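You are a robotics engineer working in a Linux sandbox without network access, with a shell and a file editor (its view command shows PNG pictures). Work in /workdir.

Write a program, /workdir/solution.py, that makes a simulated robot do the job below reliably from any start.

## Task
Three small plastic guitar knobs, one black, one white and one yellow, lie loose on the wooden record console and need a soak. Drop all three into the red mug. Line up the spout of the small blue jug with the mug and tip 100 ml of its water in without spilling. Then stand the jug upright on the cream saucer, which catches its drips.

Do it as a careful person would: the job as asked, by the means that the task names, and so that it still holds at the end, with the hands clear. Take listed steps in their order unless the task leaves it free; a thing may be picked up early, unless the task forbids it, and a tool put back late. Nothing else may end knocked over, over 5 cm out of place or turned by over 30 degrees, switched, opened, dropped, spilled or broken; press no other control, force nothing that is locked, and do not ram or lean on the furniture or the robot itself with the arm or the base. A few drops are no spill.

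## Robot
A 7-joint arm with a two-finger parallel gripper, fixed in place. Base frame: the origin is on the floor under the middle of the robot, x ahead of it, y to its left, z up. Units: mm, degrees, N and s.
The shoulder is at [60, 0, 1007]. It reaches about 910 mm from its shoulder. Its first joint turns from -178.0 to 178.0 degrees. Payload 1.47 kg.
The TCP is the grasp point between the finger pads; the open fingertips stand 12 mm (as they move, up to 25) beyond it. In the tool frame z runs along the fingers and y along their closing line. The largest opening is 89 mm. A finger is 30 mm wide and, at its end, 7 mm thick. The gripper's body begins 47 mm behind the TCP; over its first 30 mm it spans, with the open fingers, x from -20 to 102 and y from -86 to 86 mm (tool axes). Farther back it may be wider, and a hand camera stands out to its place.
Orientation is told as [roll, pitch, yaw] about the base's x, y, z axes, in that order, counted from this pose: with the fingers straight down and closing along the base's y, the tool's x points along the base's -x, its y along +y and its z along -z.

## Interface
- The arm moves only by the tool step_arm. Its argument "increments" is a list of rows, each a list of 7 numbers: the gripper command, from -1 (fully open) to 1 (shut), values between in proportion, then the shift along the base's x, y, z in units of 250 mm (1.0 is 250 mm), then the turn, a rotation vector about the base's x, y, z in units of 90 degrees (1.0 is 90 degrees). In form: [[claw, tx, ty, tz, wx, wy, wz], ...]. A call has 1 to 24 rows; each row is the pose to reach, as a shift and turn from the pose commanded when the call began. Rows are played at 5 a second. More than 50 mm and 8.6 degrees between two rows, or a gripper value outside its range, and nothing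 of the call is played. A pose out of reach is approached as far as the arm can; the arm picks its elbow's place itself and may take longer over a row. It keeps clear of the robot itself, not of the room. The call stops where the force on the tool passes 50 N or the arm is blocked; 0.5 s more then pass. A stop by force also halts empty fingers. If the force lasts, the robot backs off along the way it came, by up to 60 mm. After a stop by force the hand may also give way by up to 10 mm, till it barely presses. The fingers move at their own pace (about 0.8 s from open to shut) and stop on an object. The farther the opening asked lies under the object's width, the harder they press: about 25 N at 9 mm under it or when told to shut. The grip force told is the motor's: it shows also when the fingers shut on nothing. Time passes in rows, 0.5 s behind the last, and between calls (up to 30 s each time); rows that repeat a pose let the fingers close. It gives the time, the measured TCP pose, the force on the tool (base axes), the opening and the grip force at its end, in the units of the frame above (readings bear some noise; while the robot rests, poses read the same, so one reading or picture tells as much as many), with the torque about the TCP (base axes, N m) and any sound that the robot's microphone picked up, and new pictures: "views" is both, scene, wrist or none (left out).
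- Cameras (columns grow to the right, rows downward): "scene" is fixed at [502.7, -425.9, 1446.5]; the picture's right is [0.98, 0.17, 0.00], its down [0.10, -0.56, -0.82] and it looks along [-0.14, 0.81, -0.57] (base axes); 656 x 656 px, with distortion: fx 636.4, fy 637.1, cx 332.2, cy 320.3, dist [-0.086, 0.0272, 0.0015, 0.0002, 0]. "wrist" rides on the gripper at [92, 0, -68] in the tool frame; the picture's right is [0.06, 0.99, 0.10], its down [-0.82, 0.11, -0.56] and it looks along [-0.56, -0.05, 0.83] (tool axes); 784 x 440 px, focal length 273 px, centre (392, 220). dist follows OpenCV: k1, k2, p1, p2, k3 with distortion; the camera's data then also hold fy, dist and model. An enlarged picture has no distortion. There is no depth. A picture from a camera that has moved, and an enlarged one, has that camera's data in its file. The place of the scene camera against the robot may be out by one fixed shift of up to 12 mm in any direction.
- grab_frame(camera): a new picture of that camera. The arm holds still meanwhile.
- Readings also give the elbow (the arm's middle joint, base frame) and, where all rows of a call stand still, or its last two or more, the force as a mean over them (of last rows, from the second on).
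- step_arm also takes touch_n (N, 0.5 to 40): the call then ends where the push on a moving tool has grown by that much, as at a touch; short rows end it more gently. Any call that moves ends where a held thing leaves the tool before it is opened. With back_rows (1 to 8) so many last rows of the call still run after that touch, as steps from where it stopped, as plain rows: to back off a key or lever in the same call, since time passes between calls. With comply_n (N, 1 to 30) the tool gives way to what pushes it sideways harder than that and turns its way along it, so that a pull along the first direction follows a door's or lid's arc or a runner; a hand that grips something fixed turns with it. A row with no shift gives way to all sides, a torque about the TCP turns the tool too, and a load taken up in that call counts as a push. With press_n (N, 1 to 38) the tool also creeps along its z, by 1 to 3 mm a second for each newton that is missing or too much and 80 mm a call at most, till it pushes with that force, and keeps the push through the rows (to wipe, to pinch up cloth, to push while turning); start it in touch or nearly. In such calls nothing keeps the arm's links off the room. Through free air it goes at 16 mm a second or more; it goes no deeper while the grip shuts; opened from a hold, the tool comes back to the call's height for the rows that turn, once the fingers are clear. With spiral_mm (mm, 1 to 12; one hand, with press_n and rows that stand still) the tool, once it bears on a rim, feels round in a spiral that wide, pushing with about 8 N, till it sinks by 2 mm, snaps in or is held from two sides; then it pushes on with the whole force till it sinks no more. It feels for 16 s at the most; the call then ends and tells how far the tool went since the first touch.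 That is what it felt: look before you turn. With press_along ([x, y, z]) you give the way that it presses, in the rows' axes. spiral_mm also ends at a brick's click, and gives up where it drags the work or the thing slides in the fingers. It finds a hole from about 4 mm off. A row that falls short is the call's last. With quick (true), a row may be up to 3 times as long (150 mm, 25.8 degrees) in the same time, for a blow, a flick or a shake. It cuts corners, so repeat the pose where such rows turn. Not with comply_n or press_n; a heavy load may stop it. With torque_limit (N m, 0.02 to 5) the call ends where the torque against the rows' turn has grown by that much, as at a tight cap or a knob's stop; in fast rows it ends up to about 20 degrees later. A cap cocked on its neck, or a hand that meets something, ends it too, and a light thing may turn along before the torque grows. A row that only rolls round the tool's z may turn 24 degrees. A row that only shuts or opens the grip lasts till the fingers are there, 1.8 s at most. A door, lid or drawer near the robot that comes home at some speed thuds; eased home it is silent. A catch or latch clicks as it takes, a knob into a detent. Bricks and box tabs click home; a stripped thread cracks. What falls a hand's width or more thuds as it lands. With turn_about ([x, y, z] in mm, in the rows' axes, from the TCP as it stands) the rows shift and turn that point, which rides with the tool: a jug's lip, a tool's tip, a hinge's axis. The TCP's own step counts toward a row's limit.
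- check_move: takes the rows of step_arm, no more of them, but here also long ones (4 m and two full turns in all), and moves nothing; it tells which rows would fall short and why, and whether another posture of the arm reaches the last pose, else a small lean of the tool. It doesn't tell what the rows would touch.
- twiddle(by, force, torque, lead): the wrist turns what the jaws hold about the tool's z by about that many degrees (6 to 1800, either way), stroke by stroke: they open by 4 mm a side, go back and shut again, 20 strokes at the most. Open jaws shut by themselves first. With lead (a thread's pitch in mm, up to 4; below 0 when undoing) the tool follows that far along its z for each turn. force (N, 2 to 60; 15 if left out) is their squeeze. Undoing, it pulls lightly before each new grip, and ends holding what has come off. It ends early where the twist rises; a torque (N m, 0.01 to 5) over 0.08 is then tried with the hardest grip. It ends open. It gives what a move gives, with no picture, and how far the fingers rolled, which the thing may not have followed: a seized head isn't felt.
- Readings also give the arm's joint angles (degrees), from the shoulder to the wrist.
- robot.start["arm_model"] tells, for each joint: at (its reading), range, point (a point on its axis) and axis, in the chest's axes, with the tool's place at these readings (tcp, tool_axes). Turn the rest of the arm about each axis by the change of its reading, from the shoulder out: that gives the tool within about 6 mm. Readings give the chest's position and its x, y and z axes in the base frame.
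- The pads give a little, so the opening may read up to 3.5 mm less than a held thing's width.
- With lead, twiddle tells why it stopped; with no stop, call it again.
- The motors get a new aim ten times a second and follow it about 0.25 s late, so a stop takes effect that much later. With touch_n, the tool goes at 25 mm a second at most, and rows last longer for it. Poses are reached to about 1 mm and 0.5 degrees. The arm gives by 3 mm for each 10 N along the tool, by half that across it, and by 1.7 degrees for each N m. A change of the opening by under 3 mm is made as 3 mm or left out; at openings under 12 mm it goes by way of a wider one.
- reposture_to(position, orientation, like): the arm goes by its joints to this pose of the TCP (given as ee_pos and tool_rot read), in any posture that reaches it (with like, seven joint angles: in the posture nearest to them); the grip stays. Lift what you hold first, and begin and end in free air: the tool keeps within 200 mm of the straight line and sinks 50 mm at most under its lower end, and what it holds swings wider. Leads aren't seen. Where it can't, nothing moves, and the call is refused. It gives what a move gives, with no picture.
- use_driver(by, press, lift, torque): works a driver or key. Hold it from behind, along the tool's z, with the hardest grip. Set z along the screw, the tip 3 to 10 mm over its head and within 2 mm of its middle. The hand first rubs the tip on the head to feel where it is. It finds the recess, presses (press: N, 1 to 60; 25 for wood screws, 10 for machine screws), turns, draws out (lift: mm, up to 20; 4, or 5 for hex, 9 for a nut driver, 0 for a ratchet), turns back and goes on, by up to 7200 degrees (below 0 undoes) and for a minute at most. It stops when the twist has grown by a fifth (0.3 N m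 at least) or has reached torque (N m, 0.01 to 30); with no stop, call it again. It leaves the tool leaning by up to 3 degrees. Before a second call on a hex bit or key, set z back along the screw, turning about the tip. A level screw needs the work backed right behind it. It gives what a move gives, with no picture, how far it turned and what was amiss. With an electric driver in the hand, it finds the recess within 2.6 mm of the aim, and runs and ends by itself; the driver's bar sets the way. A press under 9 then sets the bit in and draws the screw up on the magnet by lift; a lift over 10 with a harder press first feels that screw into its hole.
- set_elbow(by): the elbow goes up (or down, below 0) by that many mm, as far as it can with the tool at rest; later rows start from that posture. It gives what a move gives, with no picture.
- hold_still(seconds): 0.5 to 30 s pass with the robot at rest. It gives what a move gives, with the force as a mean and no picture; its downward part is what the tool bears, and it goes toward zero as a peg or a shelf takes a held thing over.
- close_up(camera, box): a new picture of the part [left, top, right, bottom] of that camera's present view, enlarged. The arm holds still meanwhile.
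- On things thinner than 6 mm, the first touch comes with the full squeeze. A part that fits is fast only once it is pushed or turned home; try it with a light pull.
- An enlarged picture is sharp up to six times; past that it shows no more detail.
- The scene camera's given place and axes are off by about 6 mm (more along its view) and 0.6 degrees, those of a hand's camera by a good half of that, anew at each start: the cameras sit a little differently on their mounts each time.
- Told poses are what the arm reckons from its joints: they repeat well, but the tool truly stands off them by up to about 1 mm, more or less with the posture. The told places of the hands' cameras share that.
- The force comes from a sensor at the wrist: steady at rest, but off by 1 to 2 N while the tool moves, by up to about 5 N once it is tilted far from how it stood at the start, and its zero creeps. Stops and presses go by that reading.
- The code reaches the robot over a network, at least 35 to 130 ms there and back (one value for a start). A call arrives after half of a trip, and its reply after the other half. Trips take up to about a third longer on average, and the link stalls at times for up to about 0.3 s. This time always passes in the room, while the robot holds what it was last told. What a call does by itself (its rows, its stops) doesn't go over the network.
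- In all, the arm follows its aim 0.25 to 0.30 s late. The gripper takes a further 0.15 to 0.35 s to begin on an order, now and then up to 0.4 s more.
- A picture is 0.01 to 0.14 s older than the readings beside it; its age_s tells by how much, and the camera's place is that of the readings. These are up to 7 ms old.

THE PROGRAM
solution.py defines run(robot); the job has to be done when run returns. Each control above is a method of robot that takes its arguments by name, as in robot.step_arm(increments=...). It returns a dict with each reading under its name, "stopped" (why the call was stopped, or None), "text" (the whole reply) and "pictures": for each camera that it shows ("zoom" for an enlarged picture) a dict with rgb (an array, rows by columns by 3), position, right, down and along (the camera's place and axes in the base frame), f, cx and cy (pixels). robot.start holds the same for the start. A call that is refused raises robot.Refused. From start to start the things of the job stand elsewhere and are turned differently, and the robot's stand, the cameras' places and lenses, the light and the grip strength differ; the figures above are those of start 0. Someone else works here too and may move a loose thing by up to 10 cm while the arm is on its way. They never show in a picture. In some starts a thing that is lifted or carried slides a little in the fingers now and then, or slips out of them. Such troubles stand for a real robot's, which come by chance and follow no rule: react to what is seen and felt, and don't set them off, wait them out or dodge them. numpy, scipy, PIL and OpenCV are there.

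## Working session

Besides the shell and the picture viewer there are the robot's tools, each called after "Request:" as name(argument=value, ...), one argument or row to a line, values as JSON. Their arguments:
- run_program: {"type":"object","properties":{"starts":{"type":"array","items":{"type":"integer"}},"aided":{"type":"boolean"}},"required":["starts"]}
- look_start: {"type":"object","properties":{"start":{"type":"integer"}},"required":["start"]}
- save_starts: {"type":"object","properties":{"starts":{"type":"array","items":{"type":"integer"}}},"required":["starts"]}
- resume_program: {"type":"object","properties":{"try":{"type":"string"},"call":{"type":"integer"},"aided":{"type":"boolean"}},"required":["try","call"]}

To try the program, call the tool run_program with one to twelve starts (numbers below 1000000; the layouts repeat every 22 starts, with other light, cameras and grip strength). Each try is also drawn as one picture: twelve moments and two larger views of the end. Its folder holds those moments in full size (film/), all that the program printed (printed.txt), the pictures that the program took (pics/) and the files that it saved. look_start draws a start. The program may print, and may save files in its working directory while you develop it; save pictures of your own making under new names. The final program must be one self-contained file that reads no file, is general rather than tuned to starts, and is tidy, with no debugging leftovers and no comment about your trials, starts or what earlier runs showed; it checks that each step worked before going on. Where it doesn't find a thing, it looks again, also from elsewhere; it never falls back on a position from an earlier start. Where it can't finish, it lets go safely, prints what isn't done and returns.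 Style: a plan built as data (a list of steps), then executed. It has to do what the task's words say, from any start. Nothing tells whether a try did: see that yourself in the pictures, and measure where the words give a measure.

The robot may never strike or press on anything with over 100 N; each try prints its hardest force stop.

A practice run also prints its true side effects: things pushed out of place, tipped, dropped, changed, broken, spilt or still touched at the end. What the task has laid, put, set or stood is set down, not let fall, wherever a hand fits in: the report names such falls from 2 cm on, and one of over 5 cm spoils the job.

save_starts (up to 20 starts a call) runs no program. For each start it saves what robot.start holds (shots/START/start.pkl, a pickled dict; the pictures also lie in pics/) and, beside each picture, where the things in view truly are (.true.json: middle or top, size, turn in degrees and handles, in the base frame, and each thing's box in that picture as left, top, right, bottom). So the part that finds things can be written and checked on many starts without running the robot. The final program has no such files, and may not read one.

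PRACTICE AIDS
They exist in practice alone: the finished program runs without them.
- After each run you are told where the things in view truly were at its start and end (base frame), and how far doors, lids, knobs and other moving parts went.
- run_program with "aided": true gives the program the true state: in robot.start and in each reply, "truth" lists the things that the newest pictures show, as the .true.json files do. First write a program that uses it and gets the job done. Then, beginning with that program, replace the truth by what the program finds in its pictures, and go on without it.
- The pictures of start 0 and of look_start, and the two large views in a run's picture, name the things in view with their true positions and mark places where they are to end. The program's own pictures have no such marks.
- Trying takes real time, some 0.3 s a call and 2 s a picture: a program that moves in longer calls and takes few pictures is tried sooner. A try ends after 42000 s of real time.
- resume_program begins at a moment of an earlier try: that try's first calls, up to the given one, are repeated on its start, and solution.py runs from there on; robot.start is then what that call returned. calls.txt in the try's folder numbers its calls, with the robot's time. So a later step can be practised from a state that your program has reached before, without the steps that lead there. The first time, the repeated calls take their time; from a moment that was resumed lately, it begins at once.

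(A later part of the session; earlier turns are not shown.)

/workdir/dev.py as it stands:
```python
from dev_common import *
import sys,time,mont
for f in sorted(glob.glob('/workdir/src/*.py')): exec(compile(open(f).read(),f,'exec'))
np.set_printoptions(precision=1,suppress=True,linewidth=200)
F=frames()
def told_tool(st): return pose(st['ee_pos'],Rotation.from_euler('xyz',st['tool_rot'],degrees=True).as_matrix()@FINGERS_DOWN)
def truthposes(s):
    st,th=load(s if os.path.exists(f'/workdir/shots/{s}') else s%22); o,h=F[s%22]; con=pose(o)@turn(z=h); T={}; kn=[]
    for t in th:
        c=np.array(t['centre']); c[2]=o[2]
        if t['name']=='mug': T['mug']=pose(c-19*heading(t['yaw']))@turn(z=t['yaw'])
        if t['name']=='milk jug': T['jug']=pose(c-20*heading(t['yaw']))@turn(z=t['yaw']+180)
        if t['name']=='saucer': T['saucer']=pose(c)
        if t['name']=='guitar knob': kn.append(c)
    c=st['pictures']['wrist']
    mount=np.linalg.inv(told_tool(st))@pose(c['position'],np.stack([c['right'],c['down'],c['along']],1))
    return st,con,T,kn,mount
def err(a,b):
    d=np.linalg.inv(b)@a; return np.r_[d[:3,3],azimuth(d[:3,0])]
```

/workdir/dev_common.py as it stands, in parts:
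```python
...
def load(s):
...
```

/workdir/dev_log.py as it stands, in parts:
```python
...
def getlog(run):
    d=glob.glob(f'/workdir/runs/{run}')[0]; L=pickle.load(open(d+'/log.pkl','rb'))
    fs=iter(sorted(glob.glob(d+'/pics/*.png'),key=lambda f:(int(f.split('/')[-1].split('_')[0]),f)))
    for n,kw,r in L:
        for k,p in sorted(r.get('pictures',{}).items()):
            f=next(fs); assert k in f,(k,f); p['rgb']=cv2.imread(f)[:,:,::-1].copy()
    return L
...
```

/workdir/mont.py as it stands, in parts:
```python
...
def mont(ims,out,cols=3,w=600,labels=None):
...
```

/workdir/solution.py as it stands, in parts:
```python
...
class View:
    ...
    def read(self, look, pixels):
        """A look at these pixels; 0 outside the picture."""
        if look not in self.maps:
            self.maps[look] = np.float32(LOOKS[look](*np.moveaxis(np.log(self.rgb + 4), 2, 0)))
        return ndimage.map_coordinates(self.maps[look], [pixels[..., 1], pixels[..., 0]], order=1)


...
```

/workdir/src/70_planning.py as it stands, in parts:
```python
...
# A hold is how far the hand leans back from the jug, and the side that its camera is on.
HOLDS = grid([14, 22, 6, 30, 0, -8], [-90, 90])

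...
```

```bash
cd /workdir && cat tail_truth.py exp1.py tail_log.py dev_log.py; ls runs
```

```text
import pickle
FR=[([499.9, 69.1, 760.0], 41.34, [532.0, 334.0], {'mug': [524.9, 316.4, 68.0], 'jug': [382.4, 310.1, -48.0], 'saucer': [695.0, 442.0, 0.0], '0 knob': [369.0, 162.0, 0.0], '1 knob': [574.0, 252.0, 0.0], '2 knob': [434.0, 425.0, 0.0]}), ([476.4, 127.5, 757.0], 48.05, [316.0, 504.0], {'mug': [300.8, 492.6, 37.0], 'jug': [419.6, 284.0, 58.0], 'saucer': [548.0, 529.0, 0.0], '0 knob': [309.0, 286.0, 0.0], '1 knob': [384.0, 142.0, 0.0], '2 knob': [415.0, 368.0, 0.0]}), ([37.5, -515.6, 759.0], -48.94, [432.0, -474.0], {'mug': [444.5, -459.7, -131.0], 'jug': [196.5, -458.5, 22.0], 'saucer': [502.0, -594.0, 0.0], '0 knob': [269.0, -502.0, 0.0], '1 knob': [314.0, -237.0, 0.0], '2 knob': [259.0, -334.0, 0.0]}), ([512.0, 62.9, 752.0], 38.1, [569.0, 519.0], {'mug': [581.2, 533.6, -130.0], 'jug': [310.5, 299.1, 115.0], 'saucer': [668.0, 356.0, 0.0], '0 knob': [434.0, 312.0, 0.0], '1 knob': [506.0, 314.0, 0.0], '2 knob': [327.0, 392.0, 0.0]}), ([483.2, 46.4, 767.0], 38.27, [441.0, 383.0], {'mug': [445.3, 364.5, 103.0], 'jug': [415.1, 161.3, 66.0], 'saucer': [627.0, 398.0, 0.0], '0 knob': [319.0, 252.0, 0.0], '1 knob': [529.0, 252.0, 0.0], '2 knob': [282.0, 328.0, 0.0]}), ([138.8, -543.7, 769.0], -42.74, [473.0, -342.0], {'mug': [471.0, -360.9, 84.0], 'jug': [246.1, -430.2, 63.0], 'saucer': [548.0, -644.0, 0.0], '0 knob': [398.0, -237.0, 0.0], '1 knob': [367.0, -278.0, 0.0], '2 knob': [546.0, -474.0, 0.0]}), ([486.1, -13.6, 770.0], 37.97, [370.0, 332.0], {'mug': [370.0, 313.0, 90.0], 'jug': [363.0, 150.2, -154.0], 'saucer': [615.0, 335.0, 0.0], '0 knob': [530.0, 143.0, 0.0], '1 knob': [487.0, 375.0, 0.0], '2 knob': [451.0, 228.0, 0.0]}), ([471.3, 162.8, 760.0], 48.38, [299.0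, 522.0], {'mug': [308.2, 538.6, -119.0], 'jug': [379.6, 296.9, 97.0], 'saucer': [508.0, 445.0, 0.0], '0 knob': [206.0, 336.0, 0.0], '1 knob': [246.0, 323.0, 0.0], '2 knob': [153.0, 404.0, 0.0]}), ([48.8, -533.7, 763.0], -49.26, [385.0, -386.0], {'mug': [367.0, -379.8, -19.0], 'jug': [200.1, -530.5, -25.0], 'saucer': [442.0, -627.0, 0.0], '0 knob': [233.0, -596.0, 0.0], '1 knob': [353.0, -240.0, 0.0], '2 knob': [158.0, -426.0, 0.0]}), ([466.6, 118.1, 762.0], 46.93, [284.0, 449.0], {'mug': [273.1, 464.6, -55.0], 'jug': [375.8, 203.3, 105.0], 'saucer': [469.0, 327.0, 0.0], '0 knob': [256.0, 246.0, 0.0], '1 knob': [402.0, 497.0, 0.0], '2 knob': [200.0, 376.0, 0.0]}), ([-78.6, -456.3, 764.0], -85.84, [272.0, -610.0], {'mug': [258.6, -623.4, 45.0], 'jug': [101.9, -525.1, -6.0], 'saucer': [215.0, -778.0, 0.0], '0 knob': [351.0, -503.0, 0.0], '1 knob': [110.0, -631.0, 0.0], '2 knob': [215.0, -483.0, 0.0]}), ([442.7, 112.0, 765.0], 47.11, [451.0, 610.0], {'mug': [452.7, 591.1, 95.0], 'jug': [375.5, 203.5, -112.0], 'saucer': [545.0, 462.0, 0.0], '0 knob': [145.0, 386.0, 0.0], '1 knob': [473.0, 271.0, 0.0], '2 knob': [191.0, 291.0, 0.0]}), ([482.2, 91.7, 762.0], 49.65, [348.0, 521.0], {'mug': [341.5, 538.9, -70.0], 'jug': [316.0, 207.7, -120.0], 'saucer': [570.0, 517.0, 0.0], '0 knob': [285.0, 407.0, 0.0], '1 knob': [470.0, 319.0, 0.0], '2 knob': [203.0, 257.0, 0.0]}), ([391.9, 5.7, 756.0], 1.97, [632.0, 381.0], {'mug': [634.3, 362.1, 97.0], 'jug': [387.9, 197.6, -42.0], 'saucer': [625.0, 208.0, 0.0], '0 knob': [425.0, 390.0, 0.0], '1 knob': [372.0, 405.0, 0.0], '2 knob': [341.0, 338.0, 0.0]}), ([500.6, 146.5, 766.0], 48.92, [424.0, 591.0], {'mug': [408.2, 601.6, -34.0], 'jug': [384.6, 274.8, 157.0], 'saucer': [596.0, 488.0, 0.0], '0 knob': [335.0, 354.0, 0.0], '1 knob': [326.0, 559.0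, 0.0], '2 knob': [230.0, 380.0, 0.0]}), ([540.0, 48.7, 770.0], 39.44, [446.0, 406.0], {'mug': [449.0, 387.2, 99.0], 'jug': [577.9, 216.7, -50.0], 'saucer': [642.0, 456.0, 0.0], '0 knob': [382.0, 156.0, 0.0], '1 knob': [276.0, 289.0, 0.0], '2 knob': [403.0, 278.0, 0.0]}), ([383.9, -9.2, 758.0], 0.79, [638.0, 342.0], {'mug': [656.8, 339.4, 172.0], 'jug': [549.6, 111.2, 12.0], 'saucer': [715.0, 177.0, 0.0], '0 knob': [548.0, 283.0, 0.0], '1 knob': [518.0, 399.0, 0.0], '2 knob': [355.0, 243.0, 0.0]}), ([455.7, 94.1, 754.0], 41.35, [341.0, 440.0], {'mug': [351.3, 455.9, -123.0], 'jug': [371.1, 342.5, 161.0], 'saucer': [636.0, 440.0, 0.0], '0 knob': [490.0, 276.0, 0.0], '1 knob': [454.0, 471.0, 0.0], '2 knob': [199.0, 342.0, 0.0]}), ([436.5, -262.9, 750.0], 1.21, [673.0, 92.0], {'mug': [654.5, 87.7, 13.0], 'jug': [489.8, -129.2, 8.0], 'saucer': [730.0, -30.0, 0.0], '0 knob': [381.0, 105.0, 0.0], '1 knob': [466.0, 92.0, 0.0], '2 knob': [437.0, 135.0, 0.0]}), ([36.7, -477.7, 760.0], -47.29, [387.0, -379.0], {'mug': [368.3, -375.7, -10.0], 'jug': [196.1, -377.9, 49.0], 'saucer': [414.0, -625.0, 0.0], '0 knob': [206.0, -238.0, 0.0], '1 knob': [324.0, -165.0, 0.0], '2 knob': [302.0, -432.0, 0.0]}), ([543.0, -23.5, 761.0], 39.19, [595.0, 413.0], {'mug': [612.7, 419.8, -159.0], 'jug': [539.6, 173.8, 157.0], 'saucer': [801.0, 250.0, 0.0], '0 knob': [358.0, 132.0, 0.0], '1 knob': [391.0, 235.0, 0.0], '2 knob': [361.0, 354.0, 0.0]}), ([450.0, 131.4, 759.0], 43.52, [316.0, 501.0], {'mug': [328.5, 515.3, -131.0], 'jug': [340.3, 201.2, -52.0], 'saucer': [582.0, 553.0, 0.0], '0 knob': [251.0, 275.0, 0.0], '1 knob': [196.0, 347.0, 0.0], '2 knob': [354.0, 422.0, 0.0]})]
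class Scene:
    def __init__(s,arm):
        s.arm=arm; s.kinematics=arm.kinematics; s.frames={}; s.n=0
        tr=arm.robot.start['truth']; s.z=[t for t in tr if t['name']=='mug'][0]['foot_top_z'][0]
        m=np.array([t for t in tr if t['name']=='mug'][0]['centre'][:2])
        o,h,mm,T=min(FR,key=lambda f:length(np.array(f[2])-m))
        s.console=pose((o[0],o[1],s.z))@turn(z=h)
        s.frames={k:pose((x,y,s.z))@turn(z=a) for k,(x,y,a) in T.items()}
    def room(s,*wo): return Room(s.kinematics,s.console,[(n.split()[-1],f) for n,f in s.frames.items() if n not in wo])
    def update(s,views):
        for n,kw,rep in s.arm.robot.log[-2:]:
            kn=[]
            for t in rep.get('truth',[]):
                c=np.array(t['centre']); c[2]=s.z
                if t['name']=='mug': s.frames['mug']=pose(c-19*heading(t['yaw']))@turn(z=t['yaw'])
                if t['name']=='milk jug': s.frames['jug']=pose(c-20*heading(t['yaw']))@turn(z=t['yaw']+180)
                if t['name']=='saucer': s.frames['saucer']=pose(c)
                if t['name']=='guitar knob' and t['centre'][2]<s.z+14 and length(c-s.frames['mug'][:3,3])>40: kn.append(c)
            ks=[k for k in s.frames if 'knob' in k]
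            for c in kn:
                if ks and all(length(c-s.frames[k][:3,3])>5 for k in ks):
                    free=[k for k in ks if all(length(d-s.frames[k][:3,3])>5 for d in kn)]
                    if free: s.frames[min(free,key=lambda k:length(c-s.frames[k][:3,3]))]=pose(c)


def run(robot):
    job=Job(robot); arm=job.arm; sc=job.scene
    lay=int(np.argmin([length(np.array(f[0][:2])-sc.console[:2,3]) for f in FR]))
    TH={4:60,6:105,8:72,15:76,17:80,19:85,0:67,7:90}[lay]
    job.survey(); job.look()
    def peer():
        m=apply(np.linalg.inv(sc.console),sc.frames["jug"][:3,3])
        for d,side in (((0,60,225),90),((0,0,225),90)):
            v=job.look_from(m+d,m+(1,0,70),side); arm.close_up(v,apply(sc.frames["jug"],np.vstack([circle(42,100),circle(40,35)])))
    peer(); job.look()
    jug=sc.frames['jug']; room=sc.room('jug')
    spots=apply(sc.console,grid([120,180,240],[120,200,280],30))
    spots=[p for p in spots if length((p-sc.frames['mug'][:3,3])[:2])>100]
    def plan():
      for hold in [(22,-90),(22,90),(30,-90),(14,-90),(14,90)]:
        grip=handle_grip(*hold); w=handle_width(hold[0])
        balls=np.vstack([hand_balls(w,arm.mount),moved_balls(np.linalg.inv(grip),JUG_BALLS)])
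        path=np.concatenate([clear_of_handle(jug@grip)[::-1],blend(jug@grip,raised(jug@grip,JUG_LIFT),4)])
        for g in rank_paths(room,[path],hand_balls(w+20,arm.mount))[:2]:
            for p in spots:
                for way in carries(room,pours(room,pose(p),grip,balls,(38,TH)),balls,path[-1],g.postures[-1])[:1]:
                    if way.cost<1.5: return grip,w,g,way,pose(p)
    grip,w,g,way,mug=plan()
    arm.grip(w+20); job.travel([g]); job.look(); arm.move(*g.path[:5],mm=9); arm.grip(0); arm.picture('wrist')
    arm.move(g.path[-1],mm=10); arm.move(*way.path[:-POUR_STEPS+3],mm=14,degrees=4); f0=arm.force()
    def tip(a,b,step):
        return arm.play(np.array([pouring_frame(mug,POUR_STYLES[way.index,0],t)@grip for t in np.linspace(a,b,int(abs(b-a)/step)+1)]))
    tip(38,TH,0.8); arm.force(3); arm.picture('wrist')
    t=[t for t in robot.log[-1][2]['truth'] if t['name']=='milk jug'][0]
    tip(TH,38,2.5); print(TH,'true tilt',t['tilt'],f0,arm.force()-f0)
    arm.move(*way.path[:-POUR_STEPS+2][::-1],g.path[-1],raised(g.path[4],12),mm=14,degrees=4); arm.feel(raised(g.path[4],-6))
    arm.grip(w+20); arm.move(*g.path[:5][::-1],mm=9); job.look(); peer()


import pickle, time, traceback
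class Proxy:
    def __init__(s,r):
        s.r=r; s.Refused=r.Refused; s.log=[]; s.start=r.start; s.keep('start',{},r.start); s.truth=r.start.get('truth')
    def keep(s,n,kw,rep):
        d=dict(rep)
        if 'pictures' in d: d['pictures']={k:{a:b for a,b in v.items() if a!='rgb'} for k,v in d['pictures'].items()}
        s.log.append((n,kw,d))
    def __getattr__(s,n):
        def f(**kw):
            try: rep=getattr(s.r,n)(**kw)
            except s.Refused as e:
                s.log.append((n,kw,{'refused':str(e)})); raise
            s.keep(n,kw,rep); return rep
        return f
_run=run
def run(robot):
    p=Proxy(robot); np.set_printoptions(precision=2,suppress=True,linewidth=200); t=time.process_time()
    try: _run(p)
    except Exception: print(traceback.format_exc()[-700:])
    finally:
        pickle.dump(p.log,open('log.pkl','wb')); print('calls',len(p.log),'cpu',round(time.process_time()-t))
from dev import *
def getlog(run):
    d=glob.glob(f'/workdir/runs/{run}')[0]; L=pickle.load(open(d+'/log.pkl','rb'))
    fs=iter(sorted(glob.glob(d+'/pics/*.png'),key=lambda f:(int(f.split('/')[-1].split('_')[0]),f)))
    for n,kw,r in L:
        for k,p in sorted(r.get('pictures',{}).items()):
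            f=next(fs); assert k in f,(k,f); p['rgb']=cv2.imread(f)[:,:,::-1].copy()
    return L
def show(L,a=0,b=999):
    for i,(n,kw,r) in list(enumerate(L))[a:b]:
        j=[(t['centre'],t['yaw'],t['tilt']) for t in r.get('truth',[]) if t['name']=='milk jug']
        print(i,n[:6],kw.get('camera',len(kw.get('increments',[]))),*(r[k] for k in ('time_s','ee_pos','tool_rot','width','gripper_force','contact_force','stopped','refused') if r.get(k) is not None),*(j if r.get('pictures') else []))
def pics(L,idx,cols=3,w=600):
    mont.mont([list(L[i][2]['pictures'].values())[0]['rgb'][:,:,::-1].copy() for i in idx],'/workdir/v/m.jpg',cols,w,[str(i) for i in idx])
if __name__=='__main__':
    L=getlog(sys.argv[1]); a,b=int(sys.argv[2]),int(sys.argv[3]); show(L,a,b)
    idx=[i for i in range(a,min(b,len(L))) if L[i][2].get('pictures')]
    if idx: pics(L,idx[:12],4 if len(idx)>6 else 3,440 if len(idx)>6 else 560)
003_start12
004_start12
005_start12
006_start12
007_start12
008_start7
009_start7
010_start7
011_start29
011_start3
012_start3
013_start3
014_start3
015_start3
016_start44
016_start48
016_start50
016_start51
016_start52
016_start59
016_start61
016_start63
```

```bash
cd /workdir && python3 dev_log.py 016_start59 14 60 && cp v/m.jpg v/m59.jpg; python3 dev_log.py 016_start51 14 60 && cp v/m.jpg v/m51.jpg
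```

```text
14 close_ wrist ([566.0, 232.0, 820.0], 130.0, 0)
15 grab_f wrist ([566.0, 232.0, 820.0], 130.0, 0)
16 close_ scene ([566.0, 232.0, 820.0], 130.0, 0)
17 step_a 2 16.2 [605.0, 178.7, 897.0] [-3.8, 29.8, -55.9] 83.0 0.0 [-1.6, 1.4, 1.3]
18 repost 0 20.2 [411.3, 110.6, 1049.5] [7.4, -7.9, 171.3] 83.0 0.0 [0.2, 0.1, 0.4]
19 repost 0 23.5 [535.3, 268.4, 941.6] [-22.0, 0.0, 40.0] 83.0 0.1 [0.8, -0.4, -1.3]
20 grab_f wrist ([566.0, 232.0, 820.0], 130.0, 0)
21 close_ scene ([566.0, 232.0, 820.0], 130.0, 0)
22 step_a 13 26.8 [545.5, 256.3, 853.1] [-22.0, 0.0, 40.1] 83.0 0.0 [0.7, -0.6, -1.3]
23 step_a 2 28.9 [545.0, 256.6, 853.2] [-21.8, 0.1, 40.0] 63.2 20.7 [1.0, -0.6, -1.1]
24 grab_f wrist ([566.0, 232.0, 820.0], 131.0, 0)
25 step_a 12 31.9 [545.3, 256.8, 965.8] [-22.1, 0.0, 40.0] 62.9 20.7 [1.0, -0.4, -4.7]
26 step_a 23 37.1 [559.1, 188.2, 980.1] [-2.2, 0.1, 118.2] 61.9 18.5 [-0.1, 0.0, -4.2]
27 step_a 23 41.8 [569.1, 127.5, 994.7] [15.5, 0.0, -172.6] 22.1 2.2 [0.8, -0.3, -0.6] stopped in row 21: the held thing left the tool; the commanded pose is now the measured one
14 close_ wrist ([382.0, 277.0, 810.0], -83.0, 0)
15 grab_f wrist ([382.0, 277.0, 810.0], -83.0, 0)
16 close_ scene ([382.0, 277.0, 810.0], -83.0, 0)
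17 step_a 2 16.2 [426.0, 282.6, 884.7] [-3.6, 27.2, -18.6] 82.8 0.1 [-0.1, 1.5, 1.0]
18 repost 0 19.7 [387.9, 230.0, 932.1] [-21.8, 0.1, -172.9] 82.8 0.2 [-0.2, 0.2, -0.3]
19 grab_f wrist ([382.0, 277.0, 810.0], -83.0, 0)
20 close_ scene ([382.0, 277.0, 810.0], -83.0, 0)
21 step_a 13 23.2 [385.9, 244.8, 842.8] [-22.3, 0.0, -173.1] 82.8 0.0 [-0.1, 0.5, -0.3]
22 step_a 2 25.3 [386.3, 244.7, 843.3] [-21.8, 0.0, -173.1] 62.8 26.9 [-0.4, -1.5, 0.5]
23 grab_f wrist ([382.0, 277.0, 810.0], -83.0, 1)
24 step_a 12 28.4 [385.4, 244.9, 954.9] [-22.1, 0.1, -173.0] 60.5 27.6 [-0.4, 0.6, -4.3]
25 step_a 24 33.8 [507.5, 252.8, 978.1] [15.8, -0.2, -150.1] 54.7 26.9 [0.5, -0.7, -3.4]
26 hold_s 0 35.4 [507.6, 252.8, 978.3] [15.8, -0.1, -150.1] 54.7 26.8 [0.4, -0.7, -3.3]
27 step_a 22 40.4 [499.2, 265.4, 983.3] [32.7, 0.3, -150.0] 54.7 26.4 [0.9, -2.1, -3.1]
28 step_a 22 45.4 [489.2, 285.4, 989.9] [50.4, -0.1, -150.0] 54.7 26.9 [1.5, -2.7, -2.8]
29 step_a 22 50.5 [475.3, 307.4, 995.1] [68.0, 0.0, -150.1] 54.7 26.3 [1.8, -3.8, -1.8]
30 hold_s 0 54.1 [475.3, 307.3, 995.1] [68.0, 0.0, -150.1] 54.7 26.2 [1.7, -3.7, -1.8]
31 grab_f wrist ([492.0, 280.0, 953.0], -58.0, 74)
32 step_a 21 59.0 [507.8, 252.1, 978.9] [16.0, 0.2, -149.9] 54.7 26.7 [0.4, -0.7, -2.7]
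33 hold_s 0 60.6 [507.8, 252.0, 978.6] [16.0, 0.2, -149.9] 54.7 26.0 [0.6, -0.8, -2.2]
34 step_a 16 64.4 [428.8, 246.8, 965.6] [-8.0, -0.1, -164.5] 54.7 26.7 [-0.2, 0.4, -3.0]
35 step_a 16 68.2 [386.1, 245.5, 854.9] [-22.1, 0.0, -172.9] 54.7 26.6 [-0.2, 0.8, -3.1]
36 step_a 5 70.0 [386.0, 245.6, 843.2] [-22.2, 0.0, -172.9] 54.7 26.7 [0.1, 0.6, -2.0] stopped in row 5: the force on the tool changed by as much as was asked; the commanded pose now lies on the row's line, as far along as the tool got
37 step_a 2 71.6 [386.0, 245.7, 843.3] [-22.2, 0.0, -172.9] 83.2 0.5 [0.0, 0.8, 0.1]
38 step_a 13 74.8 [387.9, 229.2, 931.9] [-22.0, -0.1, -173.1] 83.2 0.1 [-0.3, 0.5, -0.2]
39 grab_f wrist ([378.0, 306.0, 810.0], -82.0, 0)
40 close_ scene ([378.0, 306.0, 810.0], -82.0, 0)
41 repost 0 77.7 [387.2, 309.3, 908.4] [-1.3, 6.3, -46.9] 83.2 0.1 [-0.1, 0.4, 0.6]
42 grab_f wrist ([378.0, 306.0, 810.0], -82.0, 0)
43 close_ wrist ([378.0, 306.0, 810.0], -82.0, 0)
```

```bash
cd /workdir && ls runs/016_start59 runs/016_start59/film; python3 -c "
from dev_log import *
L=getlog('016_start59'); M=getlog('016_start51')
ims=[L[24][2]['pictures']['wrist']['rgb'],M[23][2]['pictures']['wrist']['rgb'],M[31][2]['pictures']['wrist']['rgb']]
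ims=[i[:,:,::-1].copy() for i in ims]
fs=sorted(glob.glob('runs/016_start59/film/*'))
ims+=[cv2.imread(f) for f in fs[-5:-2]]
mont.mont(ims,'v/m.jpg',3,600,['a']*6)
print(L[27][2]['text'])
for i in range(22,28): print(L[i][2].get('ft_torque'))
"
```

```text
runs/016_start59:
calls.txt
film
film.png
log.pkl
pics
printed.txt
solution.py

runs/016_start59/film:
00_0s.png
01_6s.png
02_6s.png
03_12s.png
04_20s.png
05_20s.png
06_27s.png
07_27s.png
08_32s.png
09_37s.png
10_37s.png
11_42s.png
time_s: 41.8
ee_pos: [569.1, 127.5, 994.7]
tool_rot: [15.5, 0.0, -172.6]
contact_force: [0.8, -0.3, -0.6]
ft_torque: [0.02, 0.11, -0.03]
width: 22.1
gripper_force: 2.2
joint angles: [61.9, 16.7, -47.4, 98.3, -3.3, 72.5, 9.1]
elbow: [150.0, 85.8, 1277.8]
joints allow a turn about the tool's z of: [200.0, -190.0]
chest position: [-0.0, 0.0, 1006.9]
chest axes: [[1.0, 0.0, 0.0], [0.0, 1.0, 0.0], [0.0, 0.0, 1.0]]
stopped in row 21: the held thing left the tool; the commanded pose is now the measured one
[0.0, 0.06, -0.01]
[0.04, 0.19, -0.03]
None
[0.14, 0.21, -0.03]
[-0.07, 0.08, 0.0]
[0.02, 0.11, -0.03]
```

View /workdir/v/m.jpg

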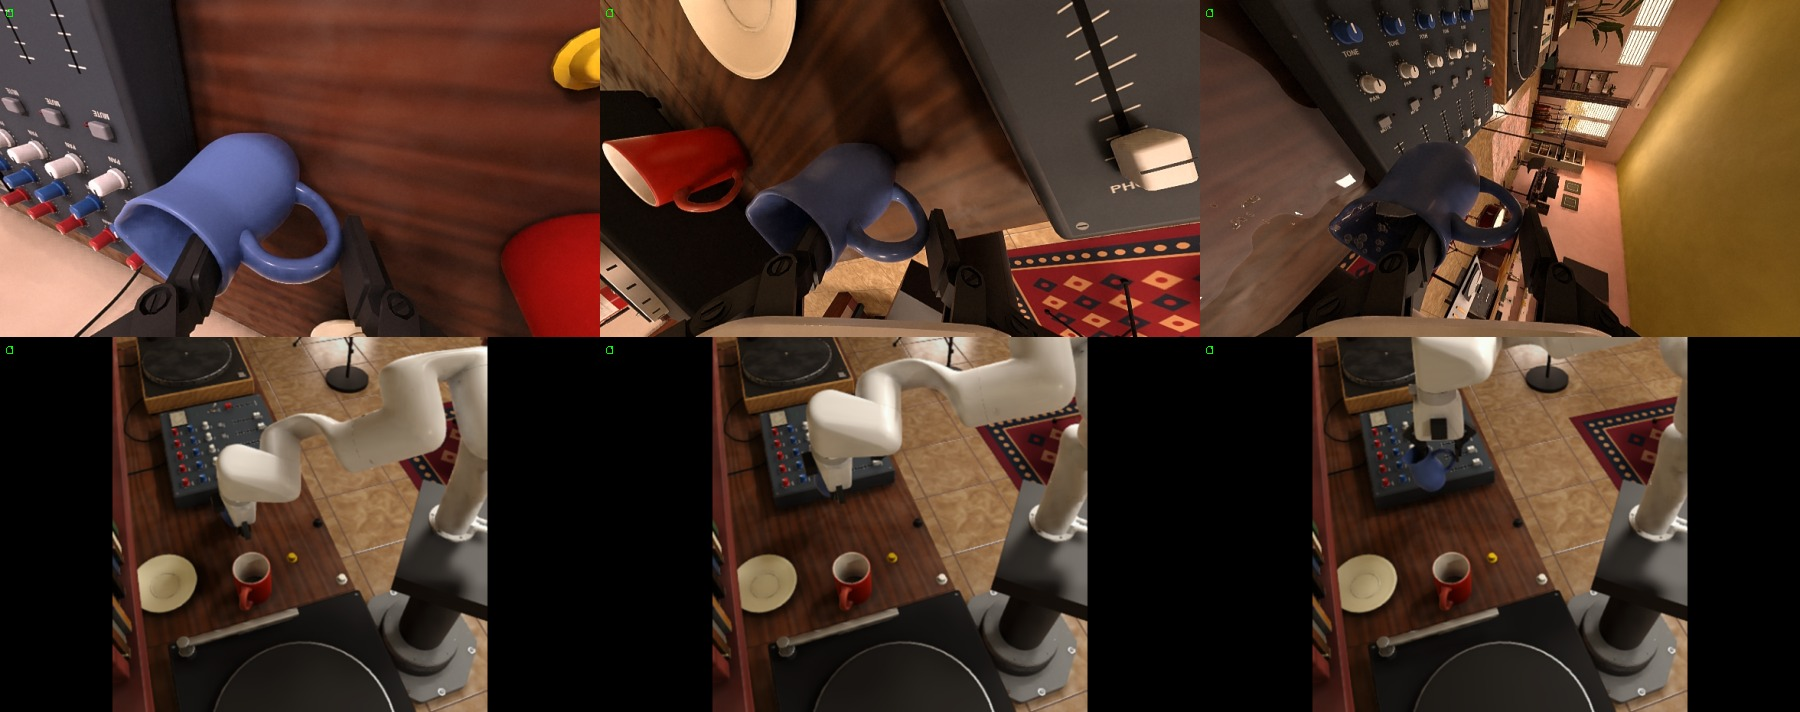

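```bash
cd /workdir && tail -8 runs/016_start59/calls.txt | cut -c1-150; python3 - <<'E'
import pickle
L=pickle.load(open('runs/016_start59/log.pkl','rb'))
a=L[26][1]['increments']; b=L[27][1]['increments']
src=f'''
import numpy as np
from scipy.spatial.transform import Rotation as R
A={a}
B={b}
def run(robot):
    for rows in (A,B):
        rows=np.array(rows); base=np.zeros(7)
        for i in range(0,len(rows),4):
            p=rows[i:i+4].copy(); nb=p[-1].copy()
            p[:,1:4]-=base[1:4]; p[:,4:]=(R.from_rotvec(p[:,4:]*90,degrees=True)*R.from_rotvec(base[4:]*90,degrees=True).inv()).as_rotvec(degrees=True)/90
            base=nb
            r=robot.step_arm(increments=p.tolist(),views='wrist')
            print(r['time_s'],r['tool_rot'],r['width'],r['gripper_force'],[(t['tilt'],t['yaw']) for t in r['truth'] if t['name']=='milk jug'],r['stopped'])
            if r['stopped']: return
'''
open('solution.py','w').write(src+open('tail_log.py').read())
E
```

```text
20 23.5 s grab_frame
21 23.6 s close_up
22 26.8 s step_arm
23 28.9 s step_arm
24 28.9 s grab_frame
25 31.9 s step_arm
26 37.1 s step_arm
27 41.8 s step_arm
```

Request:
resume_program(
  try="016_start59",
  call=25,
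  aided=true,
)

```text
start 59: the program ran to its end; ended at 48 s after 11 calls; force stops 0; side effects: milk jug tipped; spilled 111 ml or g; milk jug was dropped, not set down; something was spilt; picture: runs/017_start59/film.png
truly, at the start (base frame, mm): guitar knob middle [382.0, 155.0, 777.0], turned 104.0 degrees; mug middle [446.0, 406.0, 817.0], turned 99.0 degrees; guitar knob middle [276.0, 289.0, 777.0], turned 36.0 degrees; guitar knob middle [403.0, 277.0, 777.0], turned 138.0 degrees; milk jug middle [566.0, 232.0, 820.0], turned 130.0 degrees; saucer middle [642.0, 456.0, 780.0], turned 159.0 degrees; record washer felt lips middle [356.0, 519.0, 932.0], slid to -0.0 (shut 0.0, open 4.0); record washer suction arm middle [400.0, 555.0, 939.0], turned to 0.0 degrees (shut 0.0, open 50.0); record washer platter middle [230.0, 655.0, 912.0], turned to -0.0 degrees (shut 0.0, open 360.0); disc case middle [497.0, 679.0, 1352.0], turned -50.0 degrees; disc case middle [480.0, 696.0, 1352.0], turned -50.0 degrees; disc case middle [472.0, 704.0, 1352.0], turned -50.0 degrees; record washer middle [243.0, 640.0, 876.0], turned -50.0 degrees; disc case middle [468.0, 716.0, 1352.0], turned -50.0 degrees; disc case middle [450.0, 732.0, 1352.0], turned -50.0 degrees; record washer vacuum switch middle [88.0, 512.0, 836.0], turned to -0.0 degrees (shut 0.0, open 50.0)
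truly, at the end (base frame, mm): guitar knob middle [382.0, 155.0, 777.0], turned 104.0 degrees; mug middle [446.0, 406.0, 817.0], turned 99.0 degrees; guitar knob middle [276.0, 289.0, 777.0], turned 36.0 degrees; guitar knob middle [403.0, 277.0, 777.0], turned 138.0 degrees; milk jug middle [436.0, 201.0, 800.0], turned -161.0 degrees; saucer middle [642.0, 456.0, 780.0], turned 159.0 degrees; mixer phono mute button middle [622.0, 122.0, 828.0], slid to -0.0 (shut 0.0, open 3.0); mixer phono fader middle [540.0, 48.0, 833.0], slid to 0.0 (shut 0.0, open 70.0); mixer phono pan knob middle [657.0, 145.0, 835.0], turned to 135.0 degrees (shut 0.0, open 270.0); mixer tape mute button middle [655.0, 82.0, 828.0], slid to -0.0 (shut 0.0, open 3.0); mixer tape fader middle [573.0, 8.0, 833.0], slid to 0.0 (shut 0.0, open 70.0); mixer tape pan knob middle [690.0, 105.0, 835.0], turned to 135.0 degrees (shut 0.0, open 270.0); mixer phono tone knob middle [691.0, 173.0, 835.0], turned to 135.0 degrees (shut 0.0, open 270.0); mixer synth mute button middle [688.0, 42.0, 828.0], slid to -0.0 (shut 0.0, open 3.0); mixer tape tone knob middle [724.0, 133.0, 835.0], turned to 135.0 degrees (shut 0.0, open 270.0); mixer synth fader middle [606.0, -32.0, 833.0], slid to 0.0 (shut 0.0, open 70.0)
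truly, parts that move: record washer felt lips slides from 0 (shut) to 4 (open) mm: -0 at the start, -0 to -0 on the way, -0 at the end; record washer suction arm turns from 0 (shut) to 50 (open) degrees: 0 at the start, 0 to 0 on the way, 0 at the end; record washer platter turns from 0 (shut) to 360 (open) degrees: -0 at the start, -0 to -0 on the way, -0 at the end; record washer vacuum switch turns from 0 (shut) to 50 (open) degrees: -0 at the start, -0 to -0 on the way, -0 at the end; mixer phono mute button slides from 0 (shut) to 3 (open) mm: -0 at the start, -0 to -0 on the way, -0 at the end; mixer phono fader slides from 0 (shut) to 70 (open) mm: 0 at the start, 0 to 0 on the way, 0 at the end; mixer phono pan knob turns from 0 (shut) to 270 (open) degrees: 135 at the start, 135 to 135 on the way, 135 at the end; mixer phono tone knob turns from 0 (shut) to 270 (open) degrees: 135 at the start, 135 to 135 on the way, 135 at the end
33.3 [-18.7, -0.2, 53.6] 62.9 20.2 [(3, 144.0)] None
34.8 [-15.2, 0.0, 67.3] 62.9 20.5 [(6, 158.0)] None
36.2 [-11.6, -0.1, 80.8] 62.6 19.6 [(9, 171.0)] None
37.7 [-8.3, 0.0, 94.5] 62.6 19.4 [(12, -175.0)] None
39.1 [-4.8, -0.1, 108.0] 62.6 19.3 [(15, -161.0)] None
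40.3 [-2.0, -0.1, 118.3] 61.9 18.5 [(18, -151.0)] None
41.7 [1.2, -0.2, 132.2] 61.9 18.2 [(21, -137.0)] None
43.1 [4.8, -0.1, 145.5] 61.5 17.4 [(24, -124.0)] None
44.5 [8.0, 0.0, 159.3] 61.5 18.1 [(27, -110.0)] None
45.9 [11.6, -0.3, 172.7] 61.5 18.0 [(30, -96.0)] None
47.5 [15.0, -0.1, -173.3] 8.2 1.8 [(81, -160.0)] stopped in row 4: the held thing left the tool; the commanded pose is now the measured one
calls 12 cpu 0
```

```bash
cd /workdir; cat dev_plan2.py dev.py; cat dev_plan.py | head -40
```

```text
from dev_plan import *
tilts=(38,86)
for s in map(int,sys.argv[1:]):
  st,con,T,kn,mount=truthposes(s); k=Kinematics(st); sc=Sc(k,con,T)
  jug,mug,saucer=T['jug'],T['mug'],T['saucer']; room,beyond=sc.room('jug'),sc.room('jug','saucer')
  for hold in grid([-16,-8,0,6,14,22,30,40],[-90,90]):
        grip=handle_grip(*hold)
        balls = np.vstack([hand_balls(handle_width(hold[0]), mount), moved_balls(np.linalg.inv(grip), JUG_BALLS)])
        path = np.concatenate([clear_of_handle(jug @ grip)[::-1], blend(jug @ grip, raised(jug @ grip, JUG_LIFT), 4)])
        hb=hand_balls(handle_width(hold[0])+20, mount); G=rank_paths(room, [path], hb)
        P=pours(room,mug,grip,balls,tilts); S=landings(beyond,saucer,grip,balls)
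        print(s,hold,'gap',room.hand_gap(path,hb).min().round(),[g.postures[-1,6].round().item() for g in G],sorted(set(int(POUR_STYLES[p.index,0]) for p in P))[:12],len(set(int(p.index)*10 for p in S)),[len(carries(room,P,balls,path[-1],g.postures[-1])) for g in G],[len(carries(beyond,S,balls,p.path[0],p.postures[0])) for p in P[:3]])
from dev_common import *
import sys,time,mont
for f in sorted(glob.glob('/workdir/src/*.py')): exec(compile(open(f).read(),f,'exec'))
np.set_printoptions(precision=1,suppress=True,linewidth=200)
F=frames()
def told_tool(st): return pose(st['ee_pos'],Rotation.from_euler('xyz',st['tool_rot'],degrees=True).as_matrix()@FINGERS_DOWN)
def truthposes(s):
    st,th=load(s if os.path.exists(f'/workdir/shots/{s}') else s%22); o,h=F[s%22]; con=pose(o)@turn(z=h); T={}; kn=[]
    for t in th:
        c=np.array(t['centre']); c[2]=o[2]
        if t['name']=='mug': T['mug']=pose(c-19*heading(t['yaw']))@turn(z=t['yaw'])
        if t['name']=='milk jug': T['jug']=pose(c-20*heading(t['yaw']))@turn(z=t['yaw']+180)
        if t['name']=='saucer': T['saucer']=pose(c)
        if t['name']=='guitar knob': kn.append(c)
    c=st['pictures']['wrist']
    mount=np.linalg.inv(told_tool(st))@pose(c['position'],np.stack([c['right'],c['down'],c['along']],1))
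    return st,con,T,kn,mount
def err(a,b):
    d=np.linalg.inv(b)@a; return np.r_[d[:3,3],azimuth(d[:3,0])]
from dev import *
class Sc:
    def __init__(s,k,con,T): s.k,s.console,s.frames=k,con,T
    def room(s,*wo): return Room(s.k,s.console,[(n.split()[-1],f) for n,f in s.frames.items() if n not in wo])
if __name__=='__main__':
  for s in map(int,sys.argv[2:]) if sys.argv[2:] else range(22):
    st,con,T,kn,mount=truthposes(s); k=Kinematics(st); t=time.time()
    if sys.argv[1]=='k':
        for i,c in enumerate(kn): T[f'{i} knob']=pose(c)
        sc=Sc(k,con,T); out=[]; q=np.array(st['joint angles'])
        for i in range(3):
            n=f'{i} knob'; o=knob_grasps(sc.room(n),T[n],mount)
            if not o: out.append('NONE'); continue
            o=o[0]; w=route(sc.room(),q,o.postures[0],hand_balls(42,mount),False)
            del T[n]; d=knob_drops(sc.room('mug'),T['mug'],mount); d=min(d,key=lambda d:d.cost+np.abs(d.postures[0]-o.postures[0]).max()/300)
            w2=route(sc.room(),o.postures[0],d.postures[0],hand_balls(16,mount),True); q=d.postures[0]
            out.append(f'| {o.cost:.1f} {HAND_TURNS[o.index][1:]} r{len(w)} drop {d.cost:.1f} {HAND_TURNS[np.abs(HAND_TURNS[:,1])<30][d.index][1:]} r{len(w2)}')
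        print(s,*out,round(time.time()-t,1))
    else:
        best={}
        for g,a,b,c,sty in jug_grasps(Sc(k,con,T),mount,(38,86)):
            if g.cost<best.get(g.index,(99,))[0]: best[g.index]=(g.cost,a,b,c,sty[1])
        print(s,*(f'{HOLDS[L][0]:.0f}{"ab"[L%2]}:{v[0]:.1f}' for L,v in sorted(best.items())),round(time.time()-t,1),flush=True)
```

```bash
cd /workdir && sed -i 's/HOLDS = grid(\[14, 22, 6, 30, 0, -8\], \[-90, 90\])/HOLDS = grid([5, -2, -9], [-90, 90])/' src/70_planning.py && sed -i 's/(38,86)/(38,80)/' dev_plan.py dev_plan2.py && (python3 dev_plan.py j 0 1 2 3 4 5 6 7 8 9 10 > /tmp/a & python3 dev_plan.py j 11 12 13 14 15 16 17 18 19 20 21 > /tmp/b; wait; cat /tmp/a /tmp/b)
```

```text
0 5a:4.4 5b:3.2 1.5
1 0.4
2 5a:3.1 5b:4.0 -2b:5.0 1.7
3 -2a:4.4 -2b:4.4 -9b:4.1 1.6
4 5a:2.6 5b:2.7 -2a:2.6 -2b:3.2 -9a:2.6 -9b:3.0 3.5
5 0.4
6 5a:2.7 5b:2.8 -2a:2.7 -2b:2.9 -9a:2.8 -9b:3.0 3.7
7 5a:2.7 0.9
8 5a:2.6 5b:2.6 -2a:2.8 -2b:3.1 1.9
9 5a:3.3 -2a:3.8 -9a:5.2 1.6
10 0.4
11 0.3
12 5a:3.0 -2a:4.4 0.7
13 5a:4.4 5b:3.2 -2a:3.6 -2b:4.3 -9a:4.2 -9b:4.3 2.0
14 5a:2.9 -2b:5.0 1.4
15 5a:3.3 5b:2.8 -2a:3.5 -2b:3.2 2.2
16 5a:2.9 5b:3.7 -2a:3.2 -2b:4.4 -9a:3.2 -9b:4.5 2.1
17 5a:2.5 5b:3.0 -2a:2.6 -2b:3.2 2.4
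18 5a:2.6 5b:3.6 -2a:3.0 -2b:3.8 -9b:3.7 2.1
19 5a:2.6 5b:3.0 -2a:2.7 -2b:3.2 3.0
20 5a:5.2 0.8
21 5a:3.7 5b:5.6 0.9
```

```bash
cd /workdir && sed -i 's/\[-16,-8,0,6,14,22,30,40\]/[-9,-2,5,12]/' dev_plan2.py && python3 dev_plan2.py 1 5 10 11 20
```

```text
1 [ -9. -90.] gap 69.0 [71.0, 69.0, 73.0, 60.0, 82.0] [] 0 [0, 0, 0, 0, 0] []
1 [-9. 90.] gap 77.0 [-109.0, -111.0, -107.0, -120.0, -98.0] [250] 0 [0, 0, 0, 0, 5] [0]
1 [ -2. -90.] gap 70.0 [69.0, 63.0, 75.0, 85.0, 52.0] [] 15 [0, 0, 0, 0, 0] []
1 [-2. 90.] gap 76.0 [-111.0, -117.0, -105.0, -95.0, -128.0] [] 15 [0, 0, 0, 0, 0] []
1 [  5. -90.] gap 69.0 [66.0, 75.0, 56.0, 90.0] [] 16 [0, 0, 0, 0] []
1 [ 5. 90.] gap 75.0 [-114.0, -105.0, -124.0, -90.0] [] 16 [0, 0, 0, 0] []
1 [ 12. -90.] gap 67.0 [62.0, 76.0, 93.0, 49.0] [120, 130, 140, 150, 160, 170, 180, 190] 16 [32, 15, 0, 32] [16, 16, 16]
1 [12. 90.] gap 74.0 [-118.0, -104.0, -87.0, -131.0] [120, 130, 140, 150] 16 [16, 12, 0, 16] [17, 20, 18]
5 [ -9. -90.] gap 28.0 [-37.0, -36.0, -38.0, -33.0, -42.0] [] 0 [0, 0, 0, 0, 0] []
5 [-9. 90.] gap 28.0 [143.0, 144.0, 142.0, 138.0, 147.0] [150, 160, 170] 0 [5, 2, 6, 2, 6] [0, 0, 0]
5 [ -2. -90.] gap 25.0 [-43.0, -40.0, -46.0, -33.0, -53.0] [80, 90, 100, 110, 120] 0 [20, 20, 16, 20, 5] [0, 0, 0]
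5 [-2. 90.] gap 25.0 [137.0, 140.0, 134.0, 127.0, 147.0] [150, 160, 170] 0 [3, 5, 6, 7, 0] [0, 0, 0]
5 [  5. -90.] gap 22.0 [-47.0, -52.0, -42.0, -61.0, -31.0] [70, 80, 90, 100, 110, 120, 130] 0 [24, 20, 24, 1, 26] [0, 0, 0]
5 [ 5. 90.] gap 22.0 [133.0, 128.0, 138.0, 119.0, 149.0] [150, 160, 170] 0 [3, 6, 0, 8, 0] [0, 0, 0]
5 [ 12. -90.] gap 18.0 [-50.0, -57.0, -43.0, -65.0, -30.0] [10, 20, 30, 40, 50, 60, 70, 80, 90, 100, 110, 120] 3 [48, 44, 48, 18, 48] [4, 3, 3]
5 [12. 90.] gap 18.0 [130.0, 123.0, 137.0, 114.0, 150.0] [10, 20, 30, 40, 80, 90, 150, 160, 170] 3 [7, 10, 4, 18, 4] [6, 6, 6]
10 [ -9. -90.] gap 43.0 [13.0, 18.0, 7.0, 26.0, -6.0] [60, 70, 80, 90] 0 [10, 13, 4, 13, 4] [0, 0, 0]
10 [-9. 90.] gap 43.0 [-153.0, -161.0, -167.0] [120, 130, 140, 150, 160, 170, 180, 190] 0 [7, 20, 30] [0, 0, 0]
10 [ -2. -90.] gap 41.0 [7.0, 12.0, 1.0, 22.0, -10.0] [50, 60, 70, 80, 90, 160] 0 [14, 18, 8, 18, 8] [0, 0, 0]
10 [-2. 90.] gap 41.0 [-157.0, -167.0, -173.0] [60, 120, 130, 140, 150, 160, 170, 180, 190] 0 [8, 16, 2] [0, 0, 0]
10 [  5. -90.] gap 36.0 [1.0, -5.0, 6.0, -13.0, 17.0] [10, 20, 30, 40, 50, 60, 70, 80, 90, 160, 170] 0 [30, 20, 35, 12, 35] [0, 0, 0]
10 [ 5. 90.] gap 36.0 [-163.0] [10, 50, 60, 120, 130, 140, 150, 160, 170, 180, 190] 0 [4] [0, 0, 0]
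10 [ 12. -90.] gap 32.0 [-6.0, -11.0, -0.0, -18.0, 12.0] [10, 20, 30, 40, 50, 60, 70, 80, 90, 100, 150, 160] 7 [30, 24, 47, 24, 47] [22, 23, 26]
10 [12. 90.] gap 32.0 [162.0, 169.0] [10, 40, 50, 60, 120, 130, 140, 150, 160, 170, 180, 190] 7 [29, 18] [13, 14, 4]
11 [ -9. -90.] gap 60.0 [-127.0, -116.0, -138.0, -99.0] [] 36 [0, 0, 0, 0] []
11 [-9. 90.] gap 60.0 [53.0, 64.0, 42.0, 81.0] [] 36 [0, 0, 0, 0] []
11 [ -2. -90.] gap 60.0 [-122.0, -115.0, -130.0, -102.0] [] 33 [0, 0, 0, 0] []
11 [-2. 90.] gap 60.0 [58.0, 65.0, 50.0, 78.0] [] 33 [0, 0, 0, 0] []
11 [  5. -90.] gap 60.0 [-119.0, -123.0, -115.0, -102.0, -136.0] [] 24 [0, 0, 0, 0, 0] []
11 [ 5. 90.] gap 60.0 [61.0, 57.0, 65.0, 78.0, 44.0] [] 24 [0, 0, 0, 0, 0] []
11 [ 12. -90.] gap 62.0 [-116.0, -117.0, -115.0, -119.0, -113.0] [] 22 [0, 0, 0, 0, 0] []
11 [12. 90.] gap 62.0 [64.0, 63.0, 65.0, 61.0, 67.0] [] 22 [0, 0, 0, 0, 0] []
20 [ -9. -90.] gap 31.0 [-45.0, -39.0, -51.0, -31.0, -62.0] [190, 200] 0 [3, 6, 0, 6, 0] [0, 0, 0]
20 [-9. 90.] gap 31.0 [135.0, 141.0, 129.0, 118.0, 149.0] [230, 240, 250, 260, 270, 280, 290, 300] 0 [13, 12, 18, 20, 15] [0, 0, 0]
20 [ -2. -90.] gap 28.0 [-50.0, -42.0, -57.0, -32.0, -68.0] [180, 190, 200, 270] 0 [3, 10, 0, 10, 0] [0, 0, 0]
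20 [-2. 90.] gap 28.0 [130.0, 138.0, 123.0, 148.0, 112.0] [230, 240, 250, 260, 270, 280, 290, 300] 0 [12, 12, 16, 15, 17] [0, 0, 0]
20 [  5. -90.] gap 26.0 [-53.0, -62.0, -44.0, -70.0, -34.0] [140, 170, 180, 190, 200, 260, 270, 280] 1 [4, 3, 13, 0, 13] [2, 2, 1]
20 [ 5. 90.] gap 26.0 [127.0, 118.0, 136.0, 110.0, 146.0] [230, 240, 250, 260, 270, 300] 1 [5, 5, 5, 6, 5] [0, 0, 0]
20 [ 12. -90.] gap 22.0 [-55.0, -65.0, -45.0, -72.0, -35.0] [130, 140, 180, 190, 200, 260, 270, 280, 290] 9 [3, 2, 3, 0, 3] [8, 8, 0]
20 [12. 90.] gap 22.0 [125.0, 115.0, 135.0, 108.0, 145.0] [170, 240, 250, 260, 300] 9 [4, 1, 4, 0, 4] [0, 0, 0]
```

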